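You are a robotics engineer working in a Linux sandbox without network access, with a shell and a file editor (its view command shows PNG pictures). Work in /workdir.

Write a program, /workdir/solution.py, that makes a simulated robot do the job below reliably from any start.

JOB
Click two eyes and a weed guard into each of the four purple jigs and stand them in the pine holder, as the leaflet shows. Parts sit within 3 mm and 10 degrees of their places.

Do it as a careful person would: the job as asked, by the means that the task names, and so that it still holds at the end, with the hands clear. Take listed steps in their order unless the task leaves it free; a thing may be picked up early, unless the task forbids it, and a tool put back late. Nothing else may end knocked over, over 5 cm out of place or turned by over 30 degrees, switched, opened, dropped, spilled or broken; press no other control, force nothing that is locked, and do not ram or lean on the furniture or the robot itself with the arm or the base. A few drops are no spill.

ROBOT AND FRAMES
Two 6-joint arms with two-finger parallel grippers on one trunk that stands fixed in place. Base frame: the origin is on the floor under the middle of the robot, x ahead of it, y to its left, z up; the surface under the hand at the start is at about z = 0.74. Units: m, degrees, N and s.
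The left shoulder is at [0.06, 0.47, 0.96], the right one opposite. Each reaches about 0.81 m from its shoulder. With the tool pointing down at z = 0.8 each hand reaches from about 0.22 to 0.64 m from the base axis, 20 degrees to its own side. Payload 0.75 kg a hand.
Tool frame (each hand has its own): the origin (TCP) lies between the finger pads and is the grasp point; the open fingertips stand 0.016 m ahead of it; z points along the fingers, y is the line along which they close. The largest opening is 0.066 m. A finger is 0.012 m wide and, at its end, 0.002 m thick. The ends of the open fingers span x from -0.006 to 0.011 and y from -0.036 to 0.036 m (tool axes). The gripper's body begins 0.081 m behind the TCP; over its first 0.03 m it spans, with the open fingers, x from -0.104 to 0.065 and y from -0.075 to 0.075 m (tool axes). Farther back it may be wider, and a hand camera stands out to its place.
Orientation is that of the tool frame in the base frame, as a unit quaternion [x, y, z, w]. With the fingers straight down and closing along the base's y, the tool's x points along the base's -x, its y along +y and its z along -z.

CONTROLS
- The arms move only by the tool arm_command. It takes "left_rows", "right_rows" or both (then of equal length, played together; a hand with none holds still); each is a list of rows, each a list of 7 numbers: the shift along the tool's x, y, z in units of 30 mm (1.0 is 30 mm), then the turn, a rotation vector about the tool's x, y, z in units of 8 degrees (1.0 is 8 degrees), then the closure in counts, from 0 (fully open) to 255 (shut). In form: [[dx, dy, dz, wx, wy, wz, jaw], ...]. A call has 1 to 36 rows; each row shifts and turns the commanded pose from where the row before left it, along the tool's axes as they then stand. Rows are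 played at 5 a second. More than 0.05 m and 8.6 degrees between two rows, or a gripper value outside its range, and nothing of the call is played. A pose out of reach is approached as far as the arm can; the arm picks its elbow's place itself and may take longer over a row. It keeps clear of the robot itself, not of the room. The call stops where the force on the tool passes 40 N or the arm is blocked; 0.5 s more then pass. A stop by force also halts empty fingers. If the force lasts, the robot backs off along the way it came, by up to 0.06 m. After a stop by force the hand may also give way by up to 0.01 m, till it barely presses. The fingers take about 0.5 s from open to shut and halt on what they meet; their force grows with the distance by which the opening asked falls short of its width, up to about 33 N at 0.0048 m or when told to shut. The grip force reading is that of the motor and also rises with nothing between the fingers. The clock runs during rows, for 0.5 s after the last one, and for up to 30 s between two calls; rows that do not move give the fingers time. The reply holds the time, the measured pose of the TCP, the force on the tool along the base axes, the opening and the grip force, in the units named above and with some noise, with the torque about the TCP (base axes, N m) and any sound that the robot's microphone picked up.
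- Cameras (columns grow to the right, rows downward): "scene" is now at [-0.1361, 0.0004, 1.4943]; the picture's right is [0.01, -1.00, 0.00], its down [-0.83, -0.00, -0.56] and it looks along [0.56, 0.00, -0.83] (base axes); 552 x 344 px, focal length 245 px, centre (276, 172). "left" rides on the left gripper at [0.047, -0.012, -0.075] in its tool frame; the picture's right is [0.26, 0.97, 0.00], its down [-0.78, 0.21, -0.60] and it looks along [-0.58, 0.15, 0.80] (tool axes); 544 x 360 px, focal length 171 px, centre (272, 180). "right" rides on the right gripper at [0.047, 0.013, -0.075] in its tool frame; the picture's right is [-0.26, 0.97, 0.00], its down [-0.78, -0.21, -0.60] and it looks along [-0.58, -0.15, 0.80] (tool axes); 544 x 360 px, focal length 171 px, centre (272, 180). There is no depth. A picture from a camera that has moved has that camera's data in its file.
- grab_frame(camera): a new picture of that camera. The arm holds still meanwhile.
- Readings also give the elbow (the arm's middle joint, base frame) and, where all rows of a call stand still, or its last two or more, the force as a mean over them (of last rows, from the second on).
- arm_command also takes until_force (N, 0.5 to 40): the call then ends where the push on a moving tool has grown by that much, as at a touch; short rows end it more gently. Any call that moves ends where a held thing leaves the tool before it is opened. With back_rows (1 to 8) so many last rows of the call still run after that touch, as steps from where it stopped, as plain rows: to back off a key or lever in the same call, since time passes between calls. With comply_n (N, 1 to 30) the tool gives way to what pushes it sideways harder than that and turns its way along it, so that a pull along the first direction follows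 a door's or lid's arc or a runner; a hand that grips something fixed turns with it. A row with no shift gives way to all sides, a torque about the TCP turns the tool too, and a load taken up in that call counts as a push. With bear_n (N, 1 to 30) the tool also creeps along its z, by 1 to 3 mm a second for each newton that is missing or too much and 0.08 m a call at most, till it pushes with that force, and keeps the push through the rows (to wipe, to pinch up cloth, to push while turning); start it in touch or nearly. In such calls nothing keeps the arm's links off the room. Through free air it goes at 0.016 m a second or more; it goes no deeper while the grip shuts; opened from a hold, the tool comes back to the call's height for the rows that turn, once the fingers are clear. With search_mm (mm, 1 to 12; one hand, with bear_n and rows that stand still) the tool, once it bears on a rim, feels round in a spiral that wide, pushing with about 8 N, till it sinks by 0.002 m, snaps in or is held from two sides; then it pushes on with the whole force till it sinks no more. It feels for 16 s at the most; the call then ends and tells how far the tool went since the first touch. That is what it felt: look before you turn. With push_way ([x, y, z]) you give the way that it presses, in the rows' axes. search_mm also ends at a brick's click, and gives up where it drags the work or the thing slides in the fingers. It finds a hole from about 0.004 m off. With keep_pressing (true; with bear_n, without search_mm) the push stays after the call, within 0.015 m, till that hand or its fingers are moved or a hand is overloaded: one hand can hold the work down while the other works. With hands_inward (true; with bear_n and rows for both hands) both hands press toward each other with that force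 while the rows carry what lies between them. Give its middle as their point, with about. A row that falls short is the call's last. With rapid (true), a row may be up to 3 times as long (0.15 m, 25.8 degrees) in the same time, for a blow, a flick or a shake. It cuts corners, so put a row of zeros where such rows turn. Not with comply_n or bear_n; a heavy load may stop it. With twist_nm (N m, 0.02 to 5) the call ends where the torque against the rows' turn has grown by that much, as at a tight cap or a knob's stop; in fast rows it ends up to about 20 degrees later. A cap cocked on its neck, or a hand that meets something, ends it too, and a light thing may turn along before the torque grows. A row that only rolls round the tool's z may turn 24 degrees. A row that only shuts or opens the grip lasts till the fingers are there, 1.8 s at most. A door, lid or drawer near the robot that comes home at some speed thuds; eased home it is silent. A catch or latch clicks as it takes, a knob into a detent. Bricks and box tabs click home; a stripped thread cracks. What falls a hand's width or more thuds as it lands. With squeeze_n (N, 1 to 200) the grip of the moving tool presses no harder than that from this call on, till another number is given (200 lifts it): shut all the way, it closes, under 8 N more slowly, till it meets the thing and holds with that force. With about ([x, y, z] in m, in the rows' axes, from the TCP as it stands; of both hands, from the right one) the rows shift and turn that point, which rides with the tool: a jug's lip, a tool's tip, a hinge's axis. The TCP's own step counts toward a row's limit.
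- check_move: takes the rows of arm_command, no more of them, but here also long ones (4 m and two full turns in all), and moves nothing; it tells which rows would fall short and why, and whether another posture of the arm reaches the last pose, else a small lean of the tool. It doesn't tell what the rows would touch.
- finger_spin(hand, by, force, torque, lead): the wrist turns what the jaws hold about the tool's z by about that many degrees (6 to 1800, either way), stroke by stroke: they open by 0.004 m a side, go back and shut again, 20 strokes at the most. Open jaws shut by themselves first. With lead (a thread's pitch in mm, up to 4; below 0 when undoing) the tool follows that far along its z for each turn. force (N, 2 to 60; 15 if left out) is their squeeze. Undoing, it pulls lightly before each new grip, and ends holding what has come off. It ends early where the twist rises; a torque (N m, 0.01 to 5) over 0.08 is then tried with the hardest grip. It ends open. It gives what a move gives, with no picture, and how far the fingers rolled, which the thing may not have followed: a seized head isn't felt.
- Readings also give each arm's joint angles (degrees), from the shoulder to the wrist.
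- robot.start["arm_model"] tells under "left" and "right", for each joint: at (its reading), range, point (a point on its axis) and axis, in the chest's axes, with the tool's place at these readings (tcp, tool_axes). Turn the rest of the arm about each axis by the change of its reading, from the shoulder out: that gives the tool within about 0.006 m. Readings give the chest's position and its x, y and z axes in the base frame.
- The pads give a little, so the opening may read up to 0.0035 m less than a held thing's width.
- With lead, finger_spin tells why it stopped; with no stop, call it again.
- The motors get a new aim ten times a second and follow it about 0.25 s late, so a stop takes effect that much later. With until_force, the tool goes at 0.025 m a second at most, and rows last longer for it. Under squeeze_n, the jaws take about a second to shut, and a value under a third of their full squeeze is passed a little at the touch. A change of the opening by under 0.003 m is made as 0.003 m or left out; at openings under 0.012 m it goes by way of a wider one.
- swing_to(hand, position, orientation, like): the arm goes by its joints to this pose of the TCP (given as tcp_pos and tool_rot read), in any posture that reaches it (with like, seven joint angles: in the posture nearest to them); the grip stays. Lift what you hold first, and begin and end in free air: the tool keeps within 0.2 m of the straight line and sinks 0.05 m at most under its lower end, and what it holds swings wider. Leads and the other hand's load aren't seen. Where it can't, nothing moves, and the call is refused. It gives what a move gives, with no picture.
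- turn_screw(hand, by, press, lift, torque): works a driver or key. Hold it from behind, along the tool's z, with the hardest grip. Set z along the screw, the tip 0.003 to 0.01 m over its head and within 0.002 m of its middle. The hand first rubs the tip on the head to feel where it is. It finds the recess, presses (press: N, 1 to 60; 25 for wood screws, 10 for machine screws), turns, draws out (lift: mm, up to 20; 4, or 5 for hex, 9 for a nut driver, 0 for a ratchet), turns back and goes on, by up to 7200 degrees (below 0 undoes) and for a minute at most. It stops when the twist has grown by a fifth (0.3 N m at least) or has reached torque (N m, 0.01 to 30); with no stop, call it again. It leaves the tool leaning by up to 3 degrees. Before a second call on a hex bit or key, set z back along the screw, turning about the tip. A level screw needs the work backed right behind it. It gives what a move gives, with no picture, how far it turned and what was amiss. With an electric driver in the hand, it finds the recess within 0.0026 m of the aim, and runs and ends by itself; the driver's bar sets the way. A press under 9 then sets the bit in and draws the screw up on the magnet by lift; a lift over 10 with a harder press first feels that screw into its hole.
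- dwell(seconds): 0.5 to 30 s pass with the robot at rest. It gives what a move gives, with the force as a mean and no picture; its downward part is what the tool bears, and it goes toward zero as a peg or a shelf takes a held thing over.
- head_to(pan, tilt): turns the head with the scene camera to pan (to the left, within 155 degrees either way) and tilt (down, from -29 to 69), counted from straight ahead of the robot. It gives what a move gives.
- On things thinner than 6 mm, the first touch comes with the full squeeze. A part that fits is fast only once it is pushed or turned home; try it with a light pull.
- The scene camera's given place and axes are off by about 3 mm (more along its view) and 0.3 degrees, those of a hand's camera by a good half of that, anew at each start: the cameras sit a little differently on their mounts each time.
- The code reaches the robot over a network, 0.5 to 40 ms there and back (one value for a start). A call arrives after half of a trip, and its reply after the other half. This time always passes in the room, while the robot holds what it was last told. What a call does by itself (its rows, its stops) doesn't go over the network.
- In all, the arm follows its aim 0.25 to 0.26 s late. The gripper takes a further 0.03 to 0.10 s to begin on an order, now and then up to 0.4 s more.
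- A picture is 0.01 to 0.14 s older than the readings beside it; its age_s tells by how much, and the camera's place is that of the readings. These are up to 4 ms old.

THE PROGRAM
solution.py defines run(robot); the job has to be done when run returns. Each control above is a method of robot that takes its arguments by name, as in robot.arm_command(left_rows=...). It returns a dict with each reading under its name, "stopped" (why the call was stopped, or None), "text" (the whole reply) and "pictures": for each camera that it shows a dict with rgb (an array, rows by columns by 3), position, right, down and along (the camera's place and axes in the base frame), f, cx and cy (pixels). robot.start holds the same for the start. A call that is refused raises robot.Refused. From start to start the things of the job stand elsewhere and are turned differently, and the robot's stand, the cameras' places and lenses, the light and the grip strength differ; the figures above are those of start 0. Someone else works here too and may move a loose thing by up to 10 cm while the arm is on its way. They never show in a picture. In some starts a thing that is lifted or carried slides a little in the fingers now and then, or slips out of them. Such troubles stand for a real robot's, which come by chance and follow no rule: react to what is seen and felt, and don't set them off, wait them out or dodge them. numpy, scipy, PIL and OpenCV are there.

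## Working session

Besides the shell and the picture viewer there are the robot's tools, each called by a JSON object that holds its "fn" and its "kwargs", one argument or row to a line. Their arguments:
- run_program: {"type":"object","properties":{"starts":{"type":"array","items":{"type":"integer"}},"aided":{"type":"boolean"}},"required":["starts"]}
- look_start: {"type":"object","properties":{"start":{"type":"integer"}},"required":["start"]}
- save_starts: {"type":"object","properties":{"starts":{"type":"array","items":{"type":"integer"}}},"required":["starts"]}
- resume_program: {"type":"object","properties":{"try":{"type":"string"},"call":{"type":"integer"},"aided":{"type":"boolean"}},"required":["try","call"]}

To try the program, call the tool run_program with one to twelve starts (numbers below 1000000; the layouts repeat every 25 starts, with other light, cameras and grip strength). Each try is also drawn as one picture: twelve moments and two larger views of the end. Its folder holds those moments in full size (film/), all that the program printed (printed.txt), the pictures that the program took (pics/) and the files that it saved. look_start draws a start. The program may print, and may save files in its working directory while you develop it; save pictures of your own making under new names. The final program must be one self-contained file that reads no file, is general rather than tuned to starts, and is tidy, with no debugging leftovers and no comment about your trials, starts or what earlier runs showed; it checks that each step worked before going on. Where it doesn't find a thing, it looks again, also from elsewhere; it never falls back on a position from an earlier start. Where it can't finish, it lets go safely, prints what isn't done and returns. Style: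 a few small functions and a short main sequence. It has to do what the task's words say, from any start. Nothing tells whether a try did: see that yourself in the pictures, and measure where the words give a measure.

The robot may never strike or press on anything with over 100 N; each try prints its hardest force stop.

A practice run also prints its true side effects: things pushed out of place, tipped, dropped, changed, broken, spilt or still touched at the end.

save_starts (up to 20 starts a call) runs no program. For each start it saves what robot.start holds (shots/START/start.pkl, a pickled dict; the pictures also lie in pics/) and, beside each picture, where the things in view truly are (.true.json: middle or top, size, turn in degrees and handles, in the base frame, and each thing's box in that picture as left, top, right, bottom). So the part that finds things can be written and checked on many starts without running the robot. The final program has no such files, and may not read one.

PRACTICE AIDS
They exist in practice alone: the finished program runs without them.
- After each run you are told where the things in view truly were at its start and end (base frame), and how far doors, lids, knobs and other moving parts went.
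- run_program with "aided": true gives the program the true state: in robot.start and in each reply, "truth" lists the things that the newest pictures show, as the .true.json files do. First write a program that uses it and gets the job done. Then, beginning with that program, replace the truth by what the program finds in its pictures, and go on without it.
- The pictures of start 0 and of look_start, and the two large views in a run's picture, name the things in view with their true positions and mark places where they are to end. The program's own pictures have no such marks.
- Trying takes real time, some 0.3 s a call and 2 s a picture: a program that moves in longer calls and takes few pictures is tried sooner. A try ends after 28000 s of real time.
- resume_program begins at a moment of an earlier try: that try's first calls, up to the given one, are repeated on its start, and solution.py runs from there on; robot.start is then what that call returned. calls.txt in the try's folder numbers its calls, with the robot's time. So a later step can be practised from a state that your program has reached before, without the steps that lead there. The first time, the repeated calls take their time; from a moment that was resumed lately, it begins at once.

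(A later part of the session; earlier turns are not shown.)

```bash
cd /workdir; wc -l src/*.py; cat src/g_skills.py
```

```text
  116 src/a_geo.py
  211 src/b_arm.py
  137 src/c_shapes.py
  232 src/d_vis.py
   61 src/e_survey.py
  146 src/f_rig.py
  834 src/g_skills.py
  150 src/z_main.py
 1887 total
# ---------------------------------------------------------------- grips and sight

Grip = namedtuple("Grip", "name pose opening width")
STAND_OFF, HOVER = 70, 45
RIM, SHAFT = 1.5, 19


def grasp(point, way, camera_side, depth):
    """The tool pose that points along way and has point between its pads, depth past the TCP."""
    return pose(np.multiply(point, MM)) @ facing(way, camera_side) @ shift(-PAD_X, 0, -depth)


def head_grip(free, lean=0, swing=0):
    """By the top and bottom of the head, from the side that leaves this eye's cheek free."""
    T = spin(X, lean) @ spin(Z, swing) @ grasp([0, 0, 0], SEATS[free][:3, 2], -X, 7.5 + abs(lean) / 10)
    return Grip(free, T, 38 - abs(lean) / 4, 22.3 + abs(lean) / 20)


def guard_grip(frame, around, lean, depth=11):
    """Across a guard, leaning from its axis toward the camera's side."""
    T = frame @ spin(Z, around) @ shift(z=SHAFT) @ spin(Y, lean) @ grasp([0, 0, 0], -Z, X, depth)
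    return Grip("guard", T, 18, 4.5)


def rim_grip(around, lean=0, depth=FINGERTIP - 1.3):
    """By an eye's rim, leaning from the side of its dome toward the camera's side."""
    return Grip("rim", spin(Z, around) @ shift(z=RIM) @ spin(Y, lean) @ grasp([0, 0, 0], -Z, X, depth), 20, 11.5)


def neck_grip(roll, lean=14, depth=9, opening=22):
    """Across the neck, from below if not rolled about it, leaning toward the hook."""
    T = shift(27, 0, -2.9) @ spin(X, roll) @ spin(Y, -lean) @ grasp([0, 0, 0], Z, -X, depth)
    return Grip("neck", T, opening, 7)


def cheek_grip(fitted, lean, side):
    """By both cheeks or their eyes, from above and leaning toward the nose."""
    left, right = (14.7 if eye in fitted else 9.4 for eye in EYES)
    T = spin(Y, -lean) @ grasp([0, (left - right) / 2, 0], -Z, side * X, 11)
    return Grip("cheeks", T, left + right + 12, left + right - 0.5)


def clear_of(grip, obstacles):
    """How far the open hand stays from balls in the jig's frame on its way to a grip."""
    tools = np.array([grip.pose @ shift(z=-back) for back in (0, 15, 30, 50)])
    return distance(balls(tools, hand_balls(grip.opening)), obstacles)


def clearance(a, b):
    """How far the two hands stay apart when they hold a jig in these grips."""
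    return min(clear_of(one, balls(other.pose, hand_balls(other.width))) for one, other in ((a, b), (b, a)))


GUARD_GRIPS = [grip for around in range(0, 360, 10) for lean in range(-45, 121, 5)
               for grip in [guard_grip(SEATS["guard"], around, lean)]
               if clear_of(grip, balls(pose(), JIG_BALLS[2:])) > 0.001]


class Load:
    """A thing in a hand: its pose in the tool's frame, and how often work with it was begun in vain."""

    def __init__(self, name, grip, in_hand, width, fitted):
        self.name, self.grip, self.pose, self.width, self.fitted = name, grip, in_hand, width, fitted
        self.attempts, self.last_view = 0, None

    @property
    def shape(self):
        return shape_of(self.name, self.fitted)

    @property
    def balls(self):
        if self.name == "jig":
            return DONE_BALLS if "guard" in self.fitted else JIG_BALLS
        return GUARD_BALLS if self.name == "guard" else EYE_BALLS

    def inspect(self, view):
        """Follow the thing in the fingers; it may have slid."""
        if self.name == "guard":
            return self.inspect_guard(view)
        doubt = (2, 4) if self.name == "jig" else ([1.5, 0.3, 0.1], 2)
        seen = view.track(self.shape, self.pose, *doubt)
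        if seen.score < (0.45 if self.name == "eye" else 0.62):
            wider = view.regain(self.shape, self.pose, GRIP_POINT)
            note("regain", seen.score, wider.score, np.round(off(self.pose, wider.pose), 1)) if wider.score > seen.score + 0.1 else 0
            seen = unless_better(seen, [wider])
        if seen.score > max(0.4, view.score(self.shape, self.pose) + 0.04):
            self.pose = seen.pose

    def inspect_guard(self, view):
        """It is black between dark fingers, so it is sought anew only once light shows where it was."""
        shape, T = self.shape, self.pose
        if self.last_view and np.sum(view.shades(shape, T) > self.last_view.shades(shape, T) + 35) <= 10:
            return

        def merit(seen):
            hits, shades = view.hits(shape, seen.pose), view.shades(shape, seen.pose)
            mm, degrees = off(T @ shift(z=SHAFT), seen.pose @ shift(z=SHAFT))
            return (1.5 * hits.sum() - 0.5 * len(hits) - 0.3 * np.sum(shades > np.median(shades) + 45)
                    - 0.5 * mm - 0.25 * degrees)

        middle, axes = pose((T @ shift(z=SHAFT))[:3, 3] * [1, 0, 1]), facing(T[:3, 2] * [1, 0, 1], T[:3, 0])
        guesses = [middle @ spin(Y, lean) @ axes @ shift(z=slid - SHAFT)
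                   for lean in (-10, 0, 10) for slid in (-8, -4, 0, 4, 8)]
        seen = view.track(shape, T, [1.5, 0.3, 0.8], 1)
        other = max((view.track(shape, guess, [2, 0.2, 2], [1, 4, 1], WIDE[2:]) for guess in guesses), key=merit)
        seen = other if merit(other) > merit(seen) + 5 else seen
        note("guard", seen.score, np.round(off(T, seen.pose), 1), (seen.pose[:3, 3] / MM).round(1))
        self.pose, self.last_view = seen.pose, view


class Target:
    """A thing that one hand watches and moves toward; its pose is as that arm reckons."""

    LOST_SCORE, REGAINED_SCORE = 0.45, 0.6

    def __init__(self, arm, shape, guesses):
        self.arm, self.shape, arm.engaged = arm, shape, True
        self.find(guesses)

    def look(self):
        view, load = self.arm.look(), self.arm.load
        if load:
            load.inspect(view)
            view.screens += [view.silhouette(part) for part in placed(load.pose, load.shape, "screen")]
        self.view, self.seen_from = view, self.arm.tool
        return view

    def find(self, guesses, least_score=0.45):
        seen = self.look().search(self.shape, [inv(self.arm.tool) @ guess for guess in guesses])
        if seen.score < least_score:
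            raise Trouble("a thing is not where it was expected")
        self.anchor(seen)

    def accept(self, seen):
        self.pose = self.arm.tool @ seen.pose

    def anchor(self, seen):
        self.accept(seen)
        self.axes, self.best_score = self.pose[:3, :3], seen.score

    def update(self):
        """Look again. Close views tell little of the thing's turn, so the clearest is trusted for that."""
        mm, degrees = off(self.seen_from, self.arm.tool)
        last, prior = inv(self.arm.tool) @ [self.pose, pose(self.pose[:3, 3], self.axes)]
        seen = self.look().track(self.shape, last, 0.8 + 0.08 * mm + 0.1 * degrees, 1, prior=prior)
        self.accept(seen)
        if seen.score > self.best_score:
            self.anchor(seen)
        elif seen.score < 0.85 * self.best_score:
            sight = unit((seen.pose - self.view.mount)[:3, 3])
            guesses = [shift(*mm * sight) @ seen.pose for mm in (-6, 6)]
            wider = clearest(self.view.track(self.shape, guess, 8, 4, WIDE[1:]) for guess in guesses)
            if wider.score > max(self.REGAINED_SCORE, seen.score + 0.1):
                self.anchor(wider)
            elif seen.score < self.LOST_SCORE:
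                self.find([self.arm.tool @ last, self.pose], 0.7)

    @property
    def in_hand(self):
        return self.arm.load.pose if self.arm.load else pose()

    def error(self, goal):
        """Where the hand, or its load if it has one, is from a pose in the thing's frame."""
        return gap(pose(), inv(self.pose @ goal) @ self.arm.tool @ self.in_hand)

    def align(self, goal, within):
        """Bring the hand, or its load, to a pose in the thing's frame; z matters least."""
        arm, stalls = self.arm, 0
        for k in range(9):
            wanted, before = self.pose @ goal @ inv(self.in_hand), arm.tool
            if norm(self.error(goal)[3:]) < rad(1 + k / 2):
                wanted = pose((self.pose @ goal)[:3, 3], (before @ self.in_hand)[:3, :3]) @ inv(self.in_hand)
            arm.settle(wanted, max(within, 0.8), 2)
            asked, left = (gap(T, wanted)[:3] for T in (before, arm.tool))
            stalls += norm(left) > 1.5 * MM and left @ asked > 0.75 * asked @ asked
            self.update()
            error = self.error(goal)
            mm = norm(error[:3] * [1, 1, 0.5]) / MM
            note("align", (error[:3] / MM).round(1), np.degrees(error[3:]).round(1), stalls)
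            if stalls == 3 or mm < within + 0.6 * max(k - 4, 0) and norm(error[3:]) < rad(1.5 + within + k / 2):
                break
        if mm > 1.5 + 2 * within:
            raise Trouble("the hand does not get to its mark")

    def arrive(self, goal):
        self.align(goal, 0.8)


class Stray(Target):
    """A loose eye or guard. Its size tells little of how far away it is; what it lies on tells more."""

    LOST_SCORE, REGAINED_SCORE = 0.4, 0.45

    def __init__(self, arm, name, guesses):
        self.name, self.points = name, np.vstack([part.cloud for part in LOOSE[name]])
        super().__init__(arm, LOOSE[name], guesses)

    def surroundings(self, view):
        """Balls of the holder's and the board's faces, the faces' heights, and balls of what stands on them."""
        rig, tool, faces, heights, things = self.arm.rig, self.arm.tool, [], [], []
        stock = [balls(SPOTS[name][k], table) for name, table in (("eye", EYE_BALLS), ("guard", GUARD_BALLS))
                 for k in rig.stock[name]]
        jigs = [balls(BERTHS[k], DONE_BALLS) for k in rig.standing]
        for rough, shape, paved, fittings in ((rig.holder, HOLDER, HOLDER_FACES, [PIN_BALLS * MM, *jigs]),
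                                              (rig.board, board_shape(rig.stock), BOARD_FACES, stock)):
            seen = view.sweep(shape, inv(tool) @ nearby(rough, self.arm), 10)
            T, doubt = (seen.pose, 0) if seen.score > 0.45 else (inv(tool) @ rough, 15)
            faces.append(balls(T, paved))
            heights.append(rough[2, 3] + paved[:, 2:].sum(1) * MM)
            things += [balls(T, table / MM + [0, 0, 0, doubt]) for table in fittings]
        return np.vstack(faces), np.concatenate(heights), np.vstack(things)

    def find(self, guesses, least_score=0.66):
        """Try the guesses' attitudes on the specks near their place that are not known things."""
        view, tool, found = self.look(), self.arm.tool, []
        faces, heights, things = self.surroundings(view)
        camera = (tool @ view.mount)[:3, 3]
        for ray, plainness in specks(view, self.name):
            ground, sight = heights[view.crosses(ray, faces, 0.5)].max(initial=TABLE), tool[:3, :3] @ ray
            place = camera + sight * (ground + 0.004 - camera[2]) / sight[2]
            miss = norm((place - guesses[0][:3, 3])[:2])
            if miss < 0.06 and not view.crosses(ray, things, 3).any():
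                centred = pose(place, np.array(guesses)[:, :3, :3]) @ pose(-self.points.mean(0))
                seen = view.sweep(self.shape, inv(tool) @ centred, 4)
                note("speck", seen.score, float(plainness), (place / MM).round())
                goes_on = min(view.score(self.shape, seen.pose @ shift(z=mm)) for mm in (-24, 24)) > 0.75 * seen.score
                if seen.score + min(2 * plainness, 0.2) > least_score and not goes_on:
                    found.append((seen.score + 2 * plainness - 3 * miss, ground, seen))
        if not found:
            raise Trouble(f"the loose {self.name} is not in sight")
        _, self.ground, seen = max(found, key=lambda f: f[0])
        self.anchor(seen)
        obstacles = np.vstack([faces[heights > self.ground + 0.003], things])
        obstacles = balls(inv(self.pose) @ tool, obstacles / MM)
        self.obstacles = obstacles[norm(obstacles[:, :3], axis=1) < 0.12]

    def accept(self, seen):
        """Slide the thing along the lines of sight until it rests on its ground."""
        T, camera = self.arm.tool @ [seen.pose, self.arm.mount]
        sight = (T - camera)[:3, 3]
        if self.name == "guard":
            level = np.cross(np.cross(sight, T[:3, 2]), Z)
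            T = pose(T[:3, 3]) @ facing(level * np.sign(level @ T[:3, 2]), T[:3, 0])
        self.pose = pose(sight * (self.ground - apply(T, self.points)[:, 2].min()) / sight[2]) @ T

    def arrive(self, goal):
        """Set the fingertips down on the ground beside the thing; that tells how high the ground is."""
        for doubt in (8, 4):
            self.align(inv(self.pose) @ shift(z=doubt) @ self.pose @ goal, 1.2)
            self.arm.touch_down(self.pose @ goal, doubt)
            note("ground", (self.arm.tool - self.pose @ goal)[2, 3] / MM)
            self.ground += (self.arm.tool - self.pose @ goal)[2, 3]
            self.update()
            note("there", (self.error(goal)[:3] / MM).round(1))
            if norm(self.error(goal)[:3]) < 2 * MM:
                break


class LooseJig(Target):
    """A jig that lies about, as against those that stand in the holder."""

    def find(self, guesses, least_score=0.45):
        view, tool, rig = self.look(), self.arm.tool, self.arm.rig
        for _ in BERTHS:
            seen = view.search(self.shape, inv(tool) @ guesses)
            if not any(np.less(off(tool @ seen.pose, rig.holder @ BERTHS[k]), (30, 20)).all() for k in rig.standing):
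                break
            view.screens += [view.silhouette(part) for part in placed(seen.pose, self.shape, "screen")]
        if seen.score < least_score:
            raise Trouble("the jig is not where it was expected")
        self.anchor(seen)


def nearby(T, arm):
    """Guesses around a pose: nearer to the hand's camera and farther, and turned as it sees them."""
    way = unit(T[:3, 3] - (arm.tool @ arm.mount)[:3, 3])
    return [step(T, np.r_[way * mm * MM, way * rad(degrees)]) for mm in (0, -14, 14) for degrees in (0, -7, 7)]


def any_turns(rig, count):
    return Rotation.from_quat(rig.dice.normal(size=(count, 4))).as_matrix()


def cheapest(costs, check):
    """The index of the lowest finite cost that passes the check."""
    for index in np.argsort(costs)[:500]:
        if np.isfinite(costs[index]) and check(index):
            return index
    raise OutOfReach("no posture reaches there")


# ---------------------------------------------------------------- picking up

def go_over(rig, arm, tools, costs, closing_in=True):
    """Travel to a stand-off for the handiest of several tool poses; returns its index."""
    far = arm.joints(tools @ shift(z=-STAND_OFF))
    near = arm.joints(tools) if closing_in else far

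    def free(i):
        return min(rig.room(arm.body(far[i], arm.load)), rig.room(balls(tools[i], GRIPPER))) > 0.005

    best = cheapest(costs + strain(near) + strain(far), free)
    rig.travel(arm, far[best])
    return best


def go_look(rig, arm, place, away=100, unlike=None):
< truncated lines 318-526 >
...0], [0, 0],
                  [-1.5, -1.2], [1.5, 1.2], [1.5, -1.2], [-1.5, 1.2], [0, 2.4], [0, -2.4], [0, 0]])
SIGHT_BIAS = (-0.3, 0)
SURELY_IN = {"eye": 0.6, "guard": 1.6, "board": 2.2}


class Stroke:
    """A straight move of a held part along its stem, from a known height over its seat."""

    def __init__(self, arm, height, seat):
        self.arm, self.height, self.seat = arm, height, seat
        self.start = arm.tool @ arm.load.pose
        self.way = -self.start[:3, 2]
        self.first = self.apart()

    def apart(self):
        return (self.seat() - self.arm.measured @ self.arm.load.pose)[:3, 3] @ self.way / MM

    def press(self, beyond, twist=(0, 0, 0)):
        """Aim so far beyond the seat; returns how far from it the part still is."""
        aim = step(self.start, np.r_[self.way * (self.height + beyond) * MM, twist])
        self.arm.move(aim @ inv(self.arm.load.pose), pace=2, pressing=True)
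        left = self.height + self.apart() - self.first
        note("push", self.height + beyond, left, norm(self.arm.rig.readings[self.arm.name + "_ft_force"]), self.arm.rig.heard)
        return left

    def undo(self):
        self.arm.move(self.start @ shift(z=2) @ inv(self.arm.load.pose), pace=4)


def feel_for_hole(target, goal, seat, surely_in, size=1.0):
    """Touch down lightly around goal, a pose of the held part; yields the strokes on which it sinks in."""
    arm = target.arm
    toward_camera = facing(Z, (inv(arm.load.pose) @ arm.mount)[:3, 3])
    for x, y in TRIES * size + SIGHT_BIAS:
        target.align(goal @ toward_camera @ shift(x, y, STEM + 3) @ inv(toward_camera), 0.7 * size)
        stroke, arm.rig.heard = Stroke(arm, target.error(goal)[2] / MM, seat), ""
        stroke.press(-1)
        left = stroke.press(5)
        if left < surely_in or arm.rig.has_clicked:
            yield stroke
        else:
            stroke.undo()
            surely_in = max(surely_in, min(left, STEM + 1) - 3.5)
        for hand in arm.rig.arms:
            hand.observe(0.01)


def put_back(rig, arm):
    """Set the held eye or guard into a free hole of the board."""
    part = arm.load
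    part.attempts += 1
    if (np.abs(slant(part.pose)) > [35 if part.name == "eye" else 49, 10]).any():
        raise OutOfReach(f"the {part.name} is held too much aslant")
    key = max(set(range(len(SPOTS[part.name]))) - rig.stock[part.name])
    spot = SPOTS[part.name][key]
    turns = spin(Z, np.arange(0, 360, 15))
    tools = rig.board @ spot @ turns @ inv(part.pose)
    along_rail = np.abs(tools[:, :3, 1] @ rig.board[:3, 1])
    goal = turns[go_over(rig, arm, tools, 3 * (1 + tools[:, 2, 2] + along_rail))]
    target = watch_spot(rig, arm, spot)
    target.align(shift(z=25) @ goal, 3)
    for _ in feel_for_hole(target, goal, pose, SURELY_IN["board"], 0.7):
        arm.relax()
        rig.stock[part.name].add(key)
        let_go(arm, part.width + 8)
        if shows_part(watch_spot(rig, arm, spot), part.name):
            arm.engaged = False
            return
        write_off(rig, part.name, key)
        break
    raise Trouble(f"the {part.name} does not go back into the board")


def lay_down(rig, arm):
    """Lay the load on a bare patch of the table, where and how it is easiest to pick up again."""
    load, count = arm.load, 200000
    home = (arm if load.name == "jig" else rig.right).shoulder
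    patches = GRID[(rig.bare > 0.03) & (np.abs(GRID - [rig.holder[0, 3] + 0.01, 0]) < [0.14, 0.46]).all(-1)]
    patches = patches[norm(patches - arm.shoulder[:2], axis=1) < 0.71]
    if len(patches) == 0:
        raise Trouble("there is no bare patch on the table")
    hands = spin(Z, rig.dice.uniform(0, 360, count)) @ spin(Y, rig.dice.uniform(115, 245, count))
    poses = pose(np.insert(rig.dice.choice(patches, count), 2, TABLE, 1), (hands @ load.pose)[:, :3, :3])
    hand, held = balls(poses @ inv(load.pose), GRIPPER), balls(poses, load.balls)
    resting = (TABLE + held[..., 3] - held[..., 2]).max(1)
    fall = np.maximum((rig.floor(hand) + 0.006 + hand[..., 3] - hand[..., 2]).max(1) - resting, 0)
    poses[:, 2, 3] += resting + fall
    homeward = (home - poses[:, :3, 3]) * [1, 1, 0]
    costs = (600 * fall + 100 * (resting + held[..., 2].mean(1) - TABLE)
             - 30 * np.minimum(rig.bare_around(held).min(1), 0.08) + 150 * np.maximum(norm(homeward, axis=1) - 0.5, 0))
    if load.name != "jig":
        costs -= 2 * (poses[:, :3, 2] * unit(homeward)).sum(1)
    if load.name == "eye":
        costs += np.abs(np.degrees(np.arccos(poses[:, 2, 2])) - 57) / 3
    best = go_over(rig, arm, poses @ inv(load.pose), costs)
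    note("lay", (poses[best, :3, 3] / MM).round(), poses[best, :3, 2].round(2) * 100, fall[best] / MM)
    arm.engaged = True
    arm.move(shift(z=12) @ poses[best] @ inv(load.pose), pace=8)
    arm.touch_down(poses[best] @ inv(load.pose), 8)
    rig.lose(load.name, load.fitted, poses[best, :3, 3], 0.03)
    let_go(arm, load.grip.opening)


def put_away(rig, arm):
    """Free a hand of its eye or guard, if it has one."""
    if arm.load:
        try:
            put_back(rig, arm)
        except OutOfReach:
            lay_down(rig, arm)


# ---------------------------------------------------------------- work with both hands

def meet(rig, worker, goal):
    """Present the held jig so that the other hand can come to goal, a tool pose on the jig."""
    holder, count = rig.other(worker), 30000
    jig = holder.load
    jig.attempts += 1
    places = rig.middle + rig.dice.uniform([-0.07, -0.12, 0], [0.05, 0.12, 0.14], (count, 3))
    poses = pose(places, any_turns(rig, count))
    tools = {holder: poses @ inv(jig.pose), worker: poses @ goal}
    near = {arm: arm.joints(T) for arm, T in tools.items()}
    far = {arm: arm.joints(T @ shift(z=-STAND_OFF)) for arm, T in tools.items()}
    looks_up = (tools[worker] @ worker.mount)[:, 2, 2]
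    costs = (sum(strain(near[arm]) + strain(far[arm]) + 0.1 * norm(near[arm] - arm.q, axis=1) for arm in tools)
             + 3 * np.maximum(looks_up + 0.5, 0) + norm((places - rig.middle) * [9, 3, 6], axis=1)
             + 6 * np.maximum(rad(65) - near[worker][:, 2], 0))

    def free(i):
        return all(rig.room(arm.body(np.array([near[arm][i], far[arm][i]]), arm.load)) > 0.03 for arm in tools)

    best = cheapest(costs, free)
    rig.travel(holder, near[holder][best])
    jig.inspect(holder.look())
    rig.travel(worker, far[worker][best], together=True)
    shape = jig.shape + placed(inv(jig.pose), fingers(holder.opening), "screen")
    return Target(worker, shape, nearby(holder.tool @ jig.pose, worker))


def take_over(rig, taker, grip):
    """The other hand passes the jig to this one."""
    giver = rig.other(taker)
    put_away(rig, taker)
    taker.grip(grip.opening)
    close_on(meet(rig, taker, grip.pose), grip, "jig", giver.load.fitted)
    let_go(giver, giver.load.grip.opening)
    taker.observe(0.01)
    taker.engaged = False
    taker.load.inspect(taker.look())


def press_home(rig, stroke):
    """Push harder until the part clicks. The hand with the jig gives way and turns, so the part turns along.

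    A guard that leans unseen in the fingers jams in its hole, so at last it is rocked.
    """
    arm, holder = stroke.arm, rig.other(stroke.arm)
    part, in_hand = arm.load, arm.load.pose
    relative, twist = inv(holder.measured) @ arm.measured @ in_hand, np.zeros(3)
    pushes = [(beyond, 0) for beyond in range(9, 72, 4)]
    if part.name == "guard":
        pushes += [(61, lean) for lean in (4, 8, 12, 4, -4, -8, -12, 0)]
    for beyond, lean in pushes:
        if rig.has_clicked or holder.has_slid or norm(arm.force) > 35:
            break
        part.pose = pose(in_hand[:3, 3], turn(Y, rad(lean)) @ in_hand[:3, :3])
        stroke.press(beyond, twist)
        twist += 0.8 * gap(arm.measured @ part.pose, holder.measured @ relative)[3:]
    if not rig.has_clicked:
        part.pose = in_hand
        stroke.undo()
    return rig.has_clicked


def evidence(view, jig_pose, fitted, place):
    """How much better a view of a jig agrees with a part being in its place than with none."""
    return view.score(jig_shape({*fitted, place}), jig_pose) - view.score(jig_shape({*fitted} - {place}), jig_pose)


def leave_fitted(rig, arm, target, place, goal):
    """Let go of a part that has clicked in at goal, without pulling at it, and see that it stays."""
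    holder, part, jig = rig.other(arm), arm.load, rig.other(arm).load
    arm.relax()
    target.pose = arm.tool @ part.pose @ inv(goal)
    arm.load, jig.attempts = None, 0
    jig.fitted.add(place)
    arm.grip(part.width + 6)
    holder.relax()
    let_go(arm, part.width + 6, 45)
    holder.observe(0.01)
    view = arm.look()
    seen = view.track(jig.shape, inv(arm.tool) @ target.pose, 5, 5, (10, 8, 6, 4, 3, 2, 2))
    note("fitted", seen.score, evidence(view, seen.pose, jig.fitted, place), rig.heard)
    if not rig.has_clicked or evidence(view, seen.pose, jig.fitted, place) < -0.02:
        jig.fitted.remove(place)
        rig.lose(part.name, None, holder.tool[:3, 3])
        raise Trouble(f"the {place} has come out again")


def fit(rig, arm, place):
    """Click the part in this hand into the jig in the other hand."""
    holder, seat = rig.other(arm), SEATS[place]
    if place == "guard":
        seat = seat @ spin(Z, -155 * np.sign(inv(holder.load.pose)[1, 3]))
    goal = seat @ inv(facing(Z, (inv(arm.load.pose) @ arm.mount)[:3, 3]))
    target = meet(rig, arm, goal @ inv(arm.load.pose))
    for height in (40, 20):
        if holder.has_slid or arm.has_slid:
            raise Trouble("a thing has slid in the fingers")
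        target.align(goal @ shift(z=height), height / 10)
    strokes = feel_for_hole(target, goal, lambda: holder.measured @ holder.load.pose @ seat, SURELY_IN[arm.load.name])
    for stroke in islice(strokes, 2):
        if press_home(rig, stroke):
            return leave_fitted(rig, arm, target, place, goal)
        holder.load.inspect(holder.look())
        if holder.has_slid or arm.has_slid:
            break
    raise Trouble(f"the {place} does not click in")


# ---------------------------------------------------------------- standing a jig in the holder

def plan_berth(rig, arm, berth, earlier):
    """The cost of the handiest grip with which this arm fills a berth after earlier ones, and that grip."""
    grips, place = np.array([grip.pose for grip in GUARD_GRIPS]), rig.holder @ BERTHS[berth]
    tools, outward = place @ grips, unit((place[:3, 3] - arm.shoulder) * [1, 1, 0])
    postures = arm.joints(np.stack([tools, shift(z=HOVER) @ tools, tools @ shift(z=-STAND_OFF)], 1))
    at_worst = arm.joints(step(place, np.r_[0.008 * outward, rad(4) * np.cross(Z, outward)]) @ grips)
    head_hidden = np.clip(grips[:, :3, 0] @ SEATS["guard"][:3, 2] + 0.3, 0, 0.4)
    low_view = np.clip(0.5 + (tools @ arm.mount)[:, 2, 2], 0, 1)
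    costs = (strain(postures).mean(1) + 10 * np.maximum(at_worst[:, 1] - rad(63), 0) + head_hidden
             + 0.3 * (1 + tools[:, 2, 2]) + 0.7 * low_view + rig.dice.uniform(0, 0.1, len(tools)))
    neighbours = [balls(rig.holder @ BERTHS[k], DONE_BALLS) for k in earlier]
    best = cheapest(costs, lambda i: rig.room(arm.body(postures[i], None), *neighbours) > 0.008)
    return costs[best], GUARD_GRIPS[best]


def plan_standing(rig):
    """The grip, the arm and the berth for the next jig, such that the later ones get in as well."""
    free = set(range(len(BERTHS))) - set(rig.standing)

    @cache
    def fill(berth, earlier):
        options = [(100, None, None)]
        for arm in rig.arms:
            with suppress(Trouble):
                options.append((*plan_berth(rig, arm, berth, earlier), arm))
        return min(options, key=lambda option: option[0])

    order = min(permutations(free), key=lambda order: sum(
        fill(berth, frozenset(order[:k]))[0] ** 2 * (1 + 0.1 * k) for k, berth in enumerate(order)))
    _, grip, arm = fill(order[0], frozenset())
    if grip is None:
        raise Trouble("no free pocket is within reach")
    return grip, arm, order[0]


def watch_berth(rig, arm, berth, jig):
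    """Find a berth. The pockets look alike, so the one nearest to where it is expected is favoured."""
    shape = HOLDER + [part for k in rig.standing for part in placed(BERTHS[k], jig, "screen")]
    expected = rig.holder @ BERTHS[berth]
    target = Target(arm, placed(inv(BERTHS[berth]), shape), nearby(expected, arm))
    pockets = round((inv(target.pose) @ expected)[1, 3] / (PITCH * MM))
    if pockets:
        seen = target.view.track(target.shape, inv(arm.tool) @ target.pose @ shift(y=pockets * PITCH), 3, 2)
        note("alias", pockets, target.best_score, seen.score)
        if seen.score > target.best_score - 0.15:
            target.anchor(seen)
    return target


def check_berth(rig, berth):
    """Fix head and shank of a jig from two sides. One that does not sit right counts as loose again."""
    rig.survey()
    arm, shape, place = rig.standing[berth], jig_shape(SEATS), rig.holder @ BERTHS[berth]
    marks = np.array([[0, 0, 0], [54, 0, -3]]) * MM
    across, pull, sight, scores = 0.02 * np.eye(3), 0, None, []
    for _ in range(2):
        go_look(rig, arm, apply(place, marks).mean(0), unlike=sight)
        target = watch_berth(rig, arm, berth, shape)
        wanted = inv(arm.tool) @ target.pose
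        seen = target.view.track(shape, wanted, 3, 6)
        if seen.score < 0.65:
            seen = target.view.regain(shape, wanted, wanted[:3, 3])
        found = apply(inv(wanted) @ seen.pose, marks)
        rays = unit(found - (inv(wanted) @ arm.mount)[:3, 3])
        blind = np.eye(3) - rays[:, :, None] * rays[:, None]
        across, pull = across + blind, pull + blind @ (found - marks)[..., None]
        sight = place[:3, :3] @ unit(rays.sum(0))
        scores.append(seen.score)
        note("view", seen.score, target.best_score, [round(100 * evidence(target.view, seen.pose, SEATS, p)) for p in SEATS])
    note("stands", (solve(across, pull)[..., 0] / MM).round(1).ravel())
    errors = np.maximum(solve(across, pull)[..., 0], [-np.inf, -np.inf, 0]) * [[1, 1, 1], [0, 1, 1]]
    rig.unchecked.remove(berth)
    arm.engaged = False
    if min(scores) < 0.45 or norm(errors, axis=1).max() > 3.5 * MM:
        del rig.standing[berth]
        rig.dropped = Dropped(set(SEATS), place[:3, 3], [])
        raise Trouble("the jig does not stand right")


def stand(rig, arm, berth):
    """Set the held jig into a berth."""
    jig, place = arm.load, rig.holder @ BERTHS[berth]
    jig.attempts += 1
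    rig.travel(arm, arm.joints(shift(z=HOVER) @ place @ inv(jig.pose)))
    target = watch_berth(rig, arm, berth, jig.shape)
    target.align(shift(z=24), 3)
    target.align(shift(z=9), 0.7)
    arm.move(target.pose @ shift(z=-1.5) @ inv(jig.pose), pace=2)
    target.update()
    note("down", (target.error(pose())[:3] / MM).round(1))
    rig.plan, rig.standing[berth] = None, arm
    rig.unchecked.add(berth)
    let_go(arm, jig.grip.opening, HOVER + 5)
```

```bash
cd /workdir; cat src/z_main.py; cat src/f_rig.py
```

```text
# ---------------------------------------------------------------- the job

MOST_STEPS, MOST_TROUBLES, MOST_ATTEMPTS, MOST_SEARCHES = 200, 40, 5, 15


def pass_toward(rig, arm, grip):
    """Pass the jig to the other hand, as the next step to this arm having it in this grip."""
    giver = rig.jig_hand
    jig = giver.load
    between = sorted((neck_grip(roll) for roll in (35, -35, 0)), key=lambda neck: -clearance(neck, jig.grip))
    if "guard" in jig.fitted:
        between.append(guard_grip(SEATS["guard"], -np.copysign(155, inv(jig.pose)[1, 3]), 20))
    between += [head_grip(eye) for eye in EYES]
    for count in (1, 3) if giver is arm else (0, 2):
        for way in permutations(between, count):
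            chain = [jig.grip, *way, grip]
            if min(map(clearance, chain, chain[1:])) > 0.0025:
                return take_over(rig, rig.other(giver), chain[1])
    lay_down(rig, giver)


def retrieve(rig):
    """Take the next step toward a part that is astray being ready for use again."""
    rig.survey()
    name, place = rig.strays[0].name, rig.likeliest_place(rig.strays[0])
    arm = handier(rig, place, rig.right)
    if max(rig.attempts, len(rig.searched)) >= MOST_SEARCHES:
        print("A dropped", name, "cannot be picked up")
        rig.strays, rig.searched, rig.attempts = rig.strays[1:], [], 0
    elif arm is rig.jig_hand:
        free = min(set(EYES) - arm.load.fitted, default=EYES[0])
        pass_toward(rig, rig.other(arm), neck_grip(0) if arm is rig.left else head_grip(free))
    else:
        put_away(rig, arm)
        fetch_stray(rig, arm, name, place)
        if not (name == "guard" and arm is rig.right and 0 < slant(arm.load.pose)[0] < 78):
            arm.load.attempts = 2
            put_away(rig, arm)


def assemble(rig, jig):
    """Take the next step toward the eyes and then the guard being in the jig."""
    missing = [place for place in SEATS if place not in jig.fitted]
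    place = jig.grip.name if jig.grip.name in missing else missing[0]
    name, sides = ("guard", EYES) if place == "guard" else ("eye", [place])
    part = rig.right.load
    if rig.jig_hand is not rig.left or jig.grip.name not in sides or rig.left.needs_new_grip:
        pass_toward(rig, rig.left, head_grip(sides[-1]))
    elif part is None and not rig.stock[name]:
        raise Stuck(f"no {name} is left")
    elif part is None:
        fetch_part(rig, rig.right, name)
    elif part.name != name or rig.right.needs_new_grip:
        put_away(rig, rig.right)
    else:
        fit(rig, rig.right, place)


def shelve(rig, hand):
    """Take the next step toward the finished jig standing in the holder."""
    grip, arm, berth = rig.plan = rig.plan or plan_standing(rig)
    if hand is arm and hand.load.grip is grip and not hand.needs_new_grip:
        stand(rig, arm, berth)
    else:
        pass_toward(rig, arm, grip)


def advance(rig):
    """Take the next step of the job; True when it is done."""
    hand = rig.jig_hand
    hopeless = [arm for arm in rig.arms if arm.load and arm.load.attempts >= MOST_ATTEMPTS]
    if hopeless:
        lay_down(rig, hopeless[0])
    elif rig.dropped:
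        fetch_jig(rig)
    elif rig.strays:
        retrieve(rig)
    elif hand and len(hand.load.fitted) < len(SEATS):
        assemble(rig, hand.load)
    elif hand:
        shelve(rig, hand)
    elif rig.unchecked:
        check_berth(rig, min(rig.unchecked))
    else:
        fetch_jig(rig)
    return len(rig.standing) == len(BERTHS) and not rig.unchecked


def clear_hands(rig):
    """Lay down what is still held and take the hands away."""
    for arm in rig.arms:
        if arm.load:
            lay_down(rig, arm)
        rig.park(arm)
    return True


def recover(rig):
    """Get the hands free after a step that failed, and look at the table anew."""
    rig.plan, rig.upset = None, False
    for arm in rig.arms:
        if arm.has_lost_load:
            note("LOST", arm.name, arm.load.name)
            rig.lose(arm.load.name, arm.load.fitted, arm.tool[:3, 3])
            rig.unchecked, arm.load = set(rig.standing), None
    for arm in rig.arms:
        if arm.engaged:
            arm.engaged = False
            arm.observe(0.02)
            try:
                arm.move(way_out(rig, arm), pace=8)
            except OutOfReach:
                arm.follow(through([arm.q, arm.in_the_open]))
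    rig.survey()


def way_out(rig, arm):
    """The tool pose that takes a hand away from its work: a jig goes up, a part back along its stem."""
    if arm is rig.jig_hand:
        return shift(z=HOVER) @ arm.tool
    if arm.load:
        return arm.tool @ arm.load.pose @ shift(z=HOVER) @ inv(arm.load.pose)
    return arm.tool @ shift(z=-50)


def persist(rig, next_step, most_troubles):
    """Take steps until one tells that all is done, recovering from those that fail."""
    for _ in range(MOST_STEPS):
        try:
            if rig.upset:
                recover(rig)
            if next_step(rig):
                return True
        except (Trouble, rig.robot.Refused) as trouble:
            print("A step failed:", trouble)
            rig.upset, most_troubles = True, most_troubles - 1
            if most_troubles == 0 or isinstance(trouble, Stuck):
                break
    return False


def run(robot):
    rig = Rig(robot)
    done = persist(rig, advance, MOST_TROUBLES)
    persist(rig, clear_hands, 4)
    if done:
        print("All four jigs stand in the holder with their eyes and guards.")
    else:
        print("Not done:", len(BERTHS) - len(rig.standing), "jigs are not finished and in the holder;",
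              len(rig.unchecked), "of those in it are not checked.")
# ---------------------------------------------------------------- the workplace

Dropped = namedtuple("Dropped", "fitted place others")
Loose = namedtuple("Loose", "name place spread")
CLEARANCE, HALF_WIDTH = 0.025, 0.61
HEAD_TURNS = (0, 48), (20, 54), (-20, 54), (0, 56)
BASES = np.array([[0.06, y, 0.9, 0.11] for y in (-0.47, 0.47)])


def through(stops):
    """A path in short steps through joint angles."""
    return np.vstack([np.linspace(a, b, int(norm((b - a) * [2, 2, 2, 1, 1, 1]) / rad(7)) + 2)[1:]
                      for a, b in zip(stops, stops[1:])])


class Rig:
    """The robot, and what is known of the things on the table."""

    def __init__(self, robot):
        self.robot, self.readings, self.heard = robot, dict(robot.start), ""
        self.holder = self.board = None
        self.stock = {name: set(range(len(spots))) for name, spots in SPOTS.items()}
        self.standing, self.unchecked, self.missed = {}, set(), False
        self.lying, self.strays, self.searched = [], [], []
        self.plan = self.dropped = self.top = self.tidy_top = None
        self.bare, self.back, self.attempts, self.upset = np.zeros(GRID.shape[:2]), 1.0, 0, False
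        self.dice = np.random.default_rng(0)
        self.arms = self.left, self.right = Arm(self, "left"), Arm(self, "right")

    def call(self, control, **arguments):
        reply = getattr(self.robot, control)(**arguments)
        self.readings.update(reply)
        self.heard += "".join(row for row in reply["text"].splitlines() if row.startswith("heard"))
        return reply

    @property
    def has_clicked(self):
        return self.heard.rfind("snap") > self.heard.rfind("pop")

    @property
    def jig_hand(self):
        return next((arm for arm in self.arms if arm.load and arm.load.name == "jig"), None)

    @property
    def middle(self):
        """The place to work over: well inside the table's front edge, and within reach of both hands."""
        return np.array([min(self.holder[0, 3], self.holder[0, 3] / 2 + 0.23), 0, 0.86])

    def other(self, arm):
        return self.right if arm is self.left else self.left

    def overview(self):
        """Find the holder and the parts board with the head's camera, turning it if need be."""
        for arm in self.arms:
            self.park(arm)
        for pan, tilt in HEAD_TURNS:
            picture = self.call("grab_frame", camera="scene")["pictures"]["scene"]
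            view = View(picture, camera_pose(picture))
            holder, board = match_plan(view, HOLDER_PLAN, 0.758), match_plan(view, BOARD_PLAN, 0.75)
            if min(holder.score, board.score) > 0.45:
                return view, holder.pose, board.pose
            self.call("head_to", pan=pan, tilt=tilt)
        raise Trouble("the holder or the parts board is not in sight")

    def survey(self):
        view, self.holder, self.board = self.overview()
        self.holder[2, 3], self.board[2, 3] = HOLDER_HEIGHT, BOARD_HEIGHT
        self.back = max(apply(self.holder, HOLDER[0].cloud)[:, 0].max(), self.board[0, 3] + 0.13)
        self.bare, self.top = bare_table(view), top_view(view, 0.75)
        if not (self.strays or self.missed):
            self.tidy_top = self.top
        taken = np.reshape([(self.holder @ BERTHS[k])[:3, 3] for k in self.standing], (-1, 3))
        self.lying = [place for place in purple_spots(view, 0.768)
                      if (norm(taken - place, axis=1) > 0.028).all()]

    def lose(self, name, fitted, place, spread=0.12):
        """Note that a jig or a part now lies loose near a place."""
        if name == "jig":
            self.dropped = Dropped(fitted, place, self.lying)
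        else:
            self.strays.append(Loose(name, place, spread))

    def likeliest_place(self, stray):
        """Where to look next for a loose part: near where it was lost, and where the table has changed."""
        odds = 1 + (novelty(self.tidy_top, self.top, stray.name) / 3) ** 4
        odds /= 1 + (norm(GRID - stray.place[:2], axis=-1) / stray.spread) ** 2
        odds *= (np.abs(GRID - [self.holder[0, 3], 0]) < [0.22, 0.55]).all(-1)
        for place in self.searched:
            odds[norm(GRID - place[:2], axis=-1) < 0.05] *= 0.03
        return np.r_[GRID.reshape(-1, 2)[odds.argmax()], TABLE + 0.01]

    def bare_around(self, points):
        """How far around each point the table is bare."""
        cells = np.rint((points[..., :2] - GRID[0, 0]) / (CELL * MM)).astype(int)
        return self.bare[tuple(np.moveaxis(np.clip(cells, 0, np.subtract(self.bare.shape, 1)), -1, 0))]

    def floor(self, body):
        """The height that each of these balls has to stay above."""
        x, r = body[..., 0], body[..., 3]
        return np.where(x - r < 0.2, 0.84, np.where(self.bare_around(body) > 0.7 * r, TABLE + 0.008, 0.765))

    def room(self, body, *others):
        """How far balls stay from the table, the things on it, the leaflet behind, the sides and others."""
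        x, y, z, r = body.reshape(-1, 4).T
        obstacles = [BASES, *others]
        if self.holder is not None:
            obstacles += [balls(self.board @ SPOTS["guard"][k], GUARD_BALLS) for k in self.stock["guard"]]
            obstacles += [balls(self.holder @ BERTHS[k], DONE_BALLS) for k in self.standing]
        gaps = [z - self.floor(body).ravel(), 0.59 * (z - TABLE) + 0.81 * (self.back - x), HALF_WIDTH - np.abs(y)]
        return min((gaps - r).min(), distance(body, np.vstack(obstacles)))

    def route(self, arm, goal):
        """A free path through joint space, or None. A load had better stay low over the table."""
        other = self.other(arm)
        obstacle = other.body(other.q, other.load)
        ends = np.array([arm.q, goal])
        need = min(CLEARANCE, self.room(arm.body(ends, arm.load), obstacle) - 0.004)
        drawn_in = [ends + share * (TUCKED - ends) * [1, 1, 1, 0, 0, 0] for share in (0, 0.2, 0.4, 0.7, 1)]
        random = [ends + self.dice.normal(size=(2, 6)) * rad(size) for size in range(8, 68) for _ in range(3)]
        paths = [through([arm.q, *np.clip(vias, *VIA_LIMITS), goal]) for vias in drawn_in + random]
        paths[0] = through(ends)

        def risk(path):
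            x, _, z = arm.links(path)[2][:, :3, 3].T
            return np.sum(1 + 60 * np.maximum(self.middle[0] - 0.06 - x, 0) + 10 * np.maximum(z - 0.95, 0))

        return next((path for path in (sorted(paths, key=risk) if arm.load else paths)
                     if self.room(arm.body(path, arm.load), obstacle) > need), None)

    def travel(self, arm, goal, together=False):
        """Go to joint angles. The other arm makes way, unless the two are to work together."""
        other = self.other(arm)
        crowded = distance(arm.body(goal, arm.load), other.body(other.q, other.load)) < 0.03
        path = self.route(arm, goal) if together or not crowded else None
        if path is None and not together:
            self.park(other)
            path = self.route(arm, goal)
        if path is None:
            raise Trouble(f"there is no free way for the {arm.name} arm")
        arm.engaged, arm.in_the_open = False, goal
        note("way", len(path), (arm.links(path)[2][:, 0, 3].min() - self.holder[0, 3]), arm.links(path)[2][:, 2, 3].max()) if arm.load else 0
        arm.follow(path)

    def park(self, arm):
        if np.abs(arm.q - REST).max() > rad(3):
            self.travel(arm, REST, together=True)
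```

```bash
cd /workdir; sed -n 315,530p src/g_skills.py
```

```text
def go_over_grips(rig, arm, thing, options):
    """The same for pairs of a grip on a thing and a cost; opens the fingers and returns the grip."""
    if not options:
        raise Trouble("there is no room for the fingers")
    grips, costs = zip(*options)
    tools = thing @ np.array([grip.pose for grip in grips])
    grip = grips[go_over(rig, arm, tools, costs + 2 * (1 + tools[:, 2, 2]) + np.abs(tools[:, 2, 1]))]
    arm.grip(grip.opening)
    return grip


def close_on(target, grip, name, fitted=None):
    """Close in on a thing along the fingers and grip it."""
    arm = target.arm
    for back in (40, 14):
        target.align(grip.pose @ shift(z=-back), back / 7)
    target.arrive(grip.pose)
    in_hand = inv(arm.tool) @ target.pose
    arm.grip(0)
    arm.observe(0.005)
    note("width", arm.opening)
    if abs(arm.opening - grip.width) > 2:
        let_go(arm, grip.opening)
        raise Missed(f"the grip on the {name} failed")
    centred = shift(y=-(in_hand @ grip.pose @ pose(GRIP_POINT))[1, 3] / MM) @ in_hand
    arm.load = Load(name, grip, centred, arm.opening, fitted)


def let_go(arm, opening, back=STAND_OFF):
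    """Open and draw back. Fingers that still brush the thing get the move stopped as they part from it."""
    arm.load, arm.engaged = None, True
    arm.grip(opening)
    arm.observe(0.01)
    start = arm.tool
    for mm, pace in ((20, 8), (back, 20)):
        try:
            arm.move(start @ shift(z=-mm), pace)
        except Parted:
            arm.move(start @ shift(z=-mm), pace)
    arm.engaged = False


def lift(arm):
    arm.move(shift(z=12) @ arm.tool, pace=4)
    arm.move(shift(z=50) @ arm.tool)
    arm.engaged = False
    arm.load.inspect(arm.look())


def overreach(thing, shape, grip):
    """How many millimetres the open fingertips lie below a thing's lowest point."""
    ground = apply(thing, np.vstack([part.cloud for part in shape]))[:, 2].min()
    tips = np.vstack([(FINGER[1:3] + [0, grip.opening / 2, 0]) * [1, side, 1] for side in (1, -1)])
    return (ground - apply(thing @ grip.pose, tips * MM)[:, 2].min()) / MM


def raised(thing, grip, mm):
    return grip._replace(pose=inv(thing) @ shift(z=mm) @ thing @ grip.pose)


def any_heading(attitudes):
    return [spin(Z, yaw) @ T for T in attitudes for yaw in range(0, 360, 15)]


def handier(rig, place, favourite):
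    """The arm for a place on the table: the favourite if it is not too far, or after failures the other."""
    near, far = (norm((place - arm.shoulder)[:2]) for arm in (favourite, rig.other(favourite)))
    swap = rig.attempts % 3 == 2 and max(near, far) < 0.73
    return favourite if (near < max(0.69, far)) != swap else rig.other(favourite)


def jig_grips(fitted, by_head):
    """Grips on a loose jig with their costs; those from which the work goes on best are cheapest."""
    options = [(head_grip(eye, lean, swing), abs(lean) / 15 + abs(swing) / 30 + 5 * (not by_head))
               for eye in EYES for lean in range(-15, 16, 5) for swing in range(-30, 31, 10)]
    options += [(cheek_grip(fitted, lean, side), 5 * (not by_head)) for lean in range(-20, 41, 10) for side in (1, -1)]
    options += [(neck_grip(roll, lean, 12, 17), 5 * by_head)
                for roll in range(0, 360, 10) for lean in range(-10, 41, 10)]
    if "guard" not in fitted:
        return options
    return [(grip, 0) for grip in GUARD_GRIPS] + [
        (grip, cost + 2) for grip, cost in options if clear_of(grip, balls(SEATS["guard"], GUARD_BALLS)) > 0]


def fetch_jig(rig):
    """Lift the jig that was left lying, or else the nearest new one."""
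    rig.survey()
    fitted, near, others = rig.dropped or Dropped(set(), np.array([0, 0.3, 0.76]), [])
    places = [place for place in rig.lying if all(norm(place - other) > 0.012 for other in others)]
    if not places:
        rig.dropped = None
        raise Trouble("a jig is not to be seen")
    place = min(places, key=lambda place: norm(place - near))
    arm = handier(rig, place, rig.left)
    put_away(rig, arm)
    rig.attempts += 1
    resting = any_heading(spin(X, [0, 45, -45, 90, -90, 135, -135] if rig.dropped else [90, -90]))
    go_look(rig, arm, place)
    target = LooseJig(arm, jig_shape(fitted), pose(place) @ resting)
    options = [(raised(target.pose, grip, mm), cost + mm / 2) for grip, cost in jig_grips(fitted, arm is rig.left)
               for mm in [max(overreach(target.pose, target.shape, grip), 0)] if mm < 3]
    grip = go_over_grips(rig, arm, target.pose, options)
    target.find(nearby(target.pose, arm))
    close_on(target, grip, "jig", fitted)
    rig.dropped, rig.attempts = None, 0
    lift(arm)


def watch_spot(rig, arm, spot):
    return Target(arm, placed(inv(spot), board_shape(rig.stock)), nearby(rig.board @ spot, arm))


def shows_part(spot, name):
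    """Whether the last look at a spot of the board showed an eye or guard standing in it."""
    return spot.view.track(EYE if name == "eye" else GUARD, inv(spot.arm.tool) @ spot.pose, 1, 3).score > 0.35


def write_off(rig, name, key):
    rig.stock[name].remove(key)
    rig.lose(name, None, (rig.board @ SPOTS[name][key])[:3, 3])


def fetch_part(rig, arm, name):
    """Lift the next eye or guard out of the parts board."""
    key = min(rig.stock[name])
    spot = SPOTS[name][key]
    if name == "guard":
        options = [(guard_grip(pose(), 180 + yaw, lean), abs(yaw) / 200 + abs(lean - 30) / 20)
                   for yaw in range(-45, 46, 15) for lean in (22, 30, 40)]
    else:
        options = [(rim_grip(yaw, lean), (yaw == 0) + abs(lean) / 7) for yaw in (0, 180) for lean in (0, -10, 10)]
    grip = go_over_grips(rig, arm, rig.board @ spot, options)
    target = watch_spot(rig, arm, spot)
    try:
        if not shows_part(target, name):
            raise Missed(f"the {name} is not in its hole")
        close_on(target, grip, name)
    except Missed:
        if rig.missed:
            write_off(rig, name, key)
        rig.missed = not rig.missed
        raise
    rig.stock[name].remove(key)
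    rig.missed = False
    lift(arm)


def slant(in_hand):
    """In degrees: how far a held part's stem leans as in a grip's lean, and how far toward a finger."""
    x, y, z = in_hand[:3, 2]
    return np.degrees([np.arctan2(-x, -z), np.arcsin(abs(y))])


def stray_grips(target):
    """Grips on a loose part with the fingertips on the ground; the more like the usual one the cheaper."""
    arm, thing = target.arm, target.pose
    usual, most_askew = (rim_grip(0), 90) if target.name == "eye" else (guard_grip(pose(), 0, 45), 25)
    point = (thing @ shift(z=RIM if target.name == "eye" else SHAFT))[:3, 3]
    farther = pose(0.01 * unit(point - arm.shoulder)) @ shift(z=-8)
    for heading, tilt in product(range(0, 360, 5), range(-48, 49, 4)):
        tool = pose(point) @ spin(Z, heading) @ spin(Y, tilt) @ grasp([0, 0, 0], -Z, X, 10)
        lean, askew = slant(inv(tool) @ thing) - slant(inv(usual.pose))
        flatness = 0.65 + unit(point - (tool @ arm.mount)[:3, 3])[2]
        if askew < most_askew and flatness < 0.3 and np.isfinite(strain(arm.joints(farther @ tool))):
            play = min(askew / 20, 1.25)
            grip = Grip(usual.name, inv(thing) @ tool, usual.opening + 4 * play, usual.width - play)
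            grip = raised(thing, grip, overreach(thing, target.shape, grip))
            room = clear_of(grip, target.obstacles) / MM
            if room > -4:
                excess = np.maximum([askew - 4, 3 - room, 40 * flatness], 0)
                luck = arm.rig.dice.uniform(0, 0.5 * arm.rig.attempts)
                yield grip, abs(lean) / 8 + 4 * np.sqrt(excess[0]) + excess[1:].sum() + luck


def fetch_stray(rig, arm, name, place):
    """Look around a place for a loose eye or guard, and lift it."""
    resting = any_heading([spin(Y, 90)]) if name == "guard" else [spin(Y, 180), *any_heading(spin(Y, [15, 49, 90]))]
    rig.searched.append(place)
    arm.grip(50)
    go_look(rig, arm, place, 85)
    target = Stray(arm, name, pose(place) @ resting)
    rig.strays[0], rig.searched = Loose(name, target.pose[:3, 3], 0.02), []
    rig.attempts += 1
    grip = go_over_grips(rig, arm, target.pose, list(stray_grips(target)))
    note("grip", np.degrees(np.arccos([target.pose[2, 2], -(target.pose @ grip.pose)[2, 2]])).round(), slant(inv(grip.pose)).round(), round(clear_of(grip, target.obstacles) / MM))
    target.find([target.pose])
    close_on(target, grip, name)
    rig.strays, rig.attempts = rig.strays[1:], 0
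    lift(arm)
    view, part = arm.look(), arm.load
    same, reverse = (view.regain(target.shape, part.pose @ T, GRIP_POINT) for T in (pose(), END_FOR_END[name]))
    if reverse.score > same.score + 0.1:
        part.pose = reverse.pose
    part.grip = grip._replace(pose=inv(part.pose))
    note("slant", slant(part.pose).round(), same.score, reverse.score)


# ---------------------------------------------------------------- putting a stem into a hole

TRIES = np.array([[0, 0], [1.3, 0], [-1.3, 0], [0, 1.2], [0, -1.2], [0, 0], [2.6, 0], [-2.6, 0], [0, 0],
                  [-1.5, -1.2], [1.5, 1.2], [1.5, -1.2], [-1.5, 1.2], [0, 2.4], [0, -2.4], [0, 0]])
SIGHT_BIAS = (-0.3, 0)
SURELY_IN = {"eye": 0.6, "guard": 1.6, "board": 2.2}


class Stroke:
    """A straight move of a held part along its stem, from a known height over its seat."""

    def __init__(self, arm, height, seat):
        self.arm, self.height, self.seat = arm, height, seat
        self.start = arm.tool @ arm.load.pose
        self.way = -self.start[:3, 2]
        self.first = self.apart()
```

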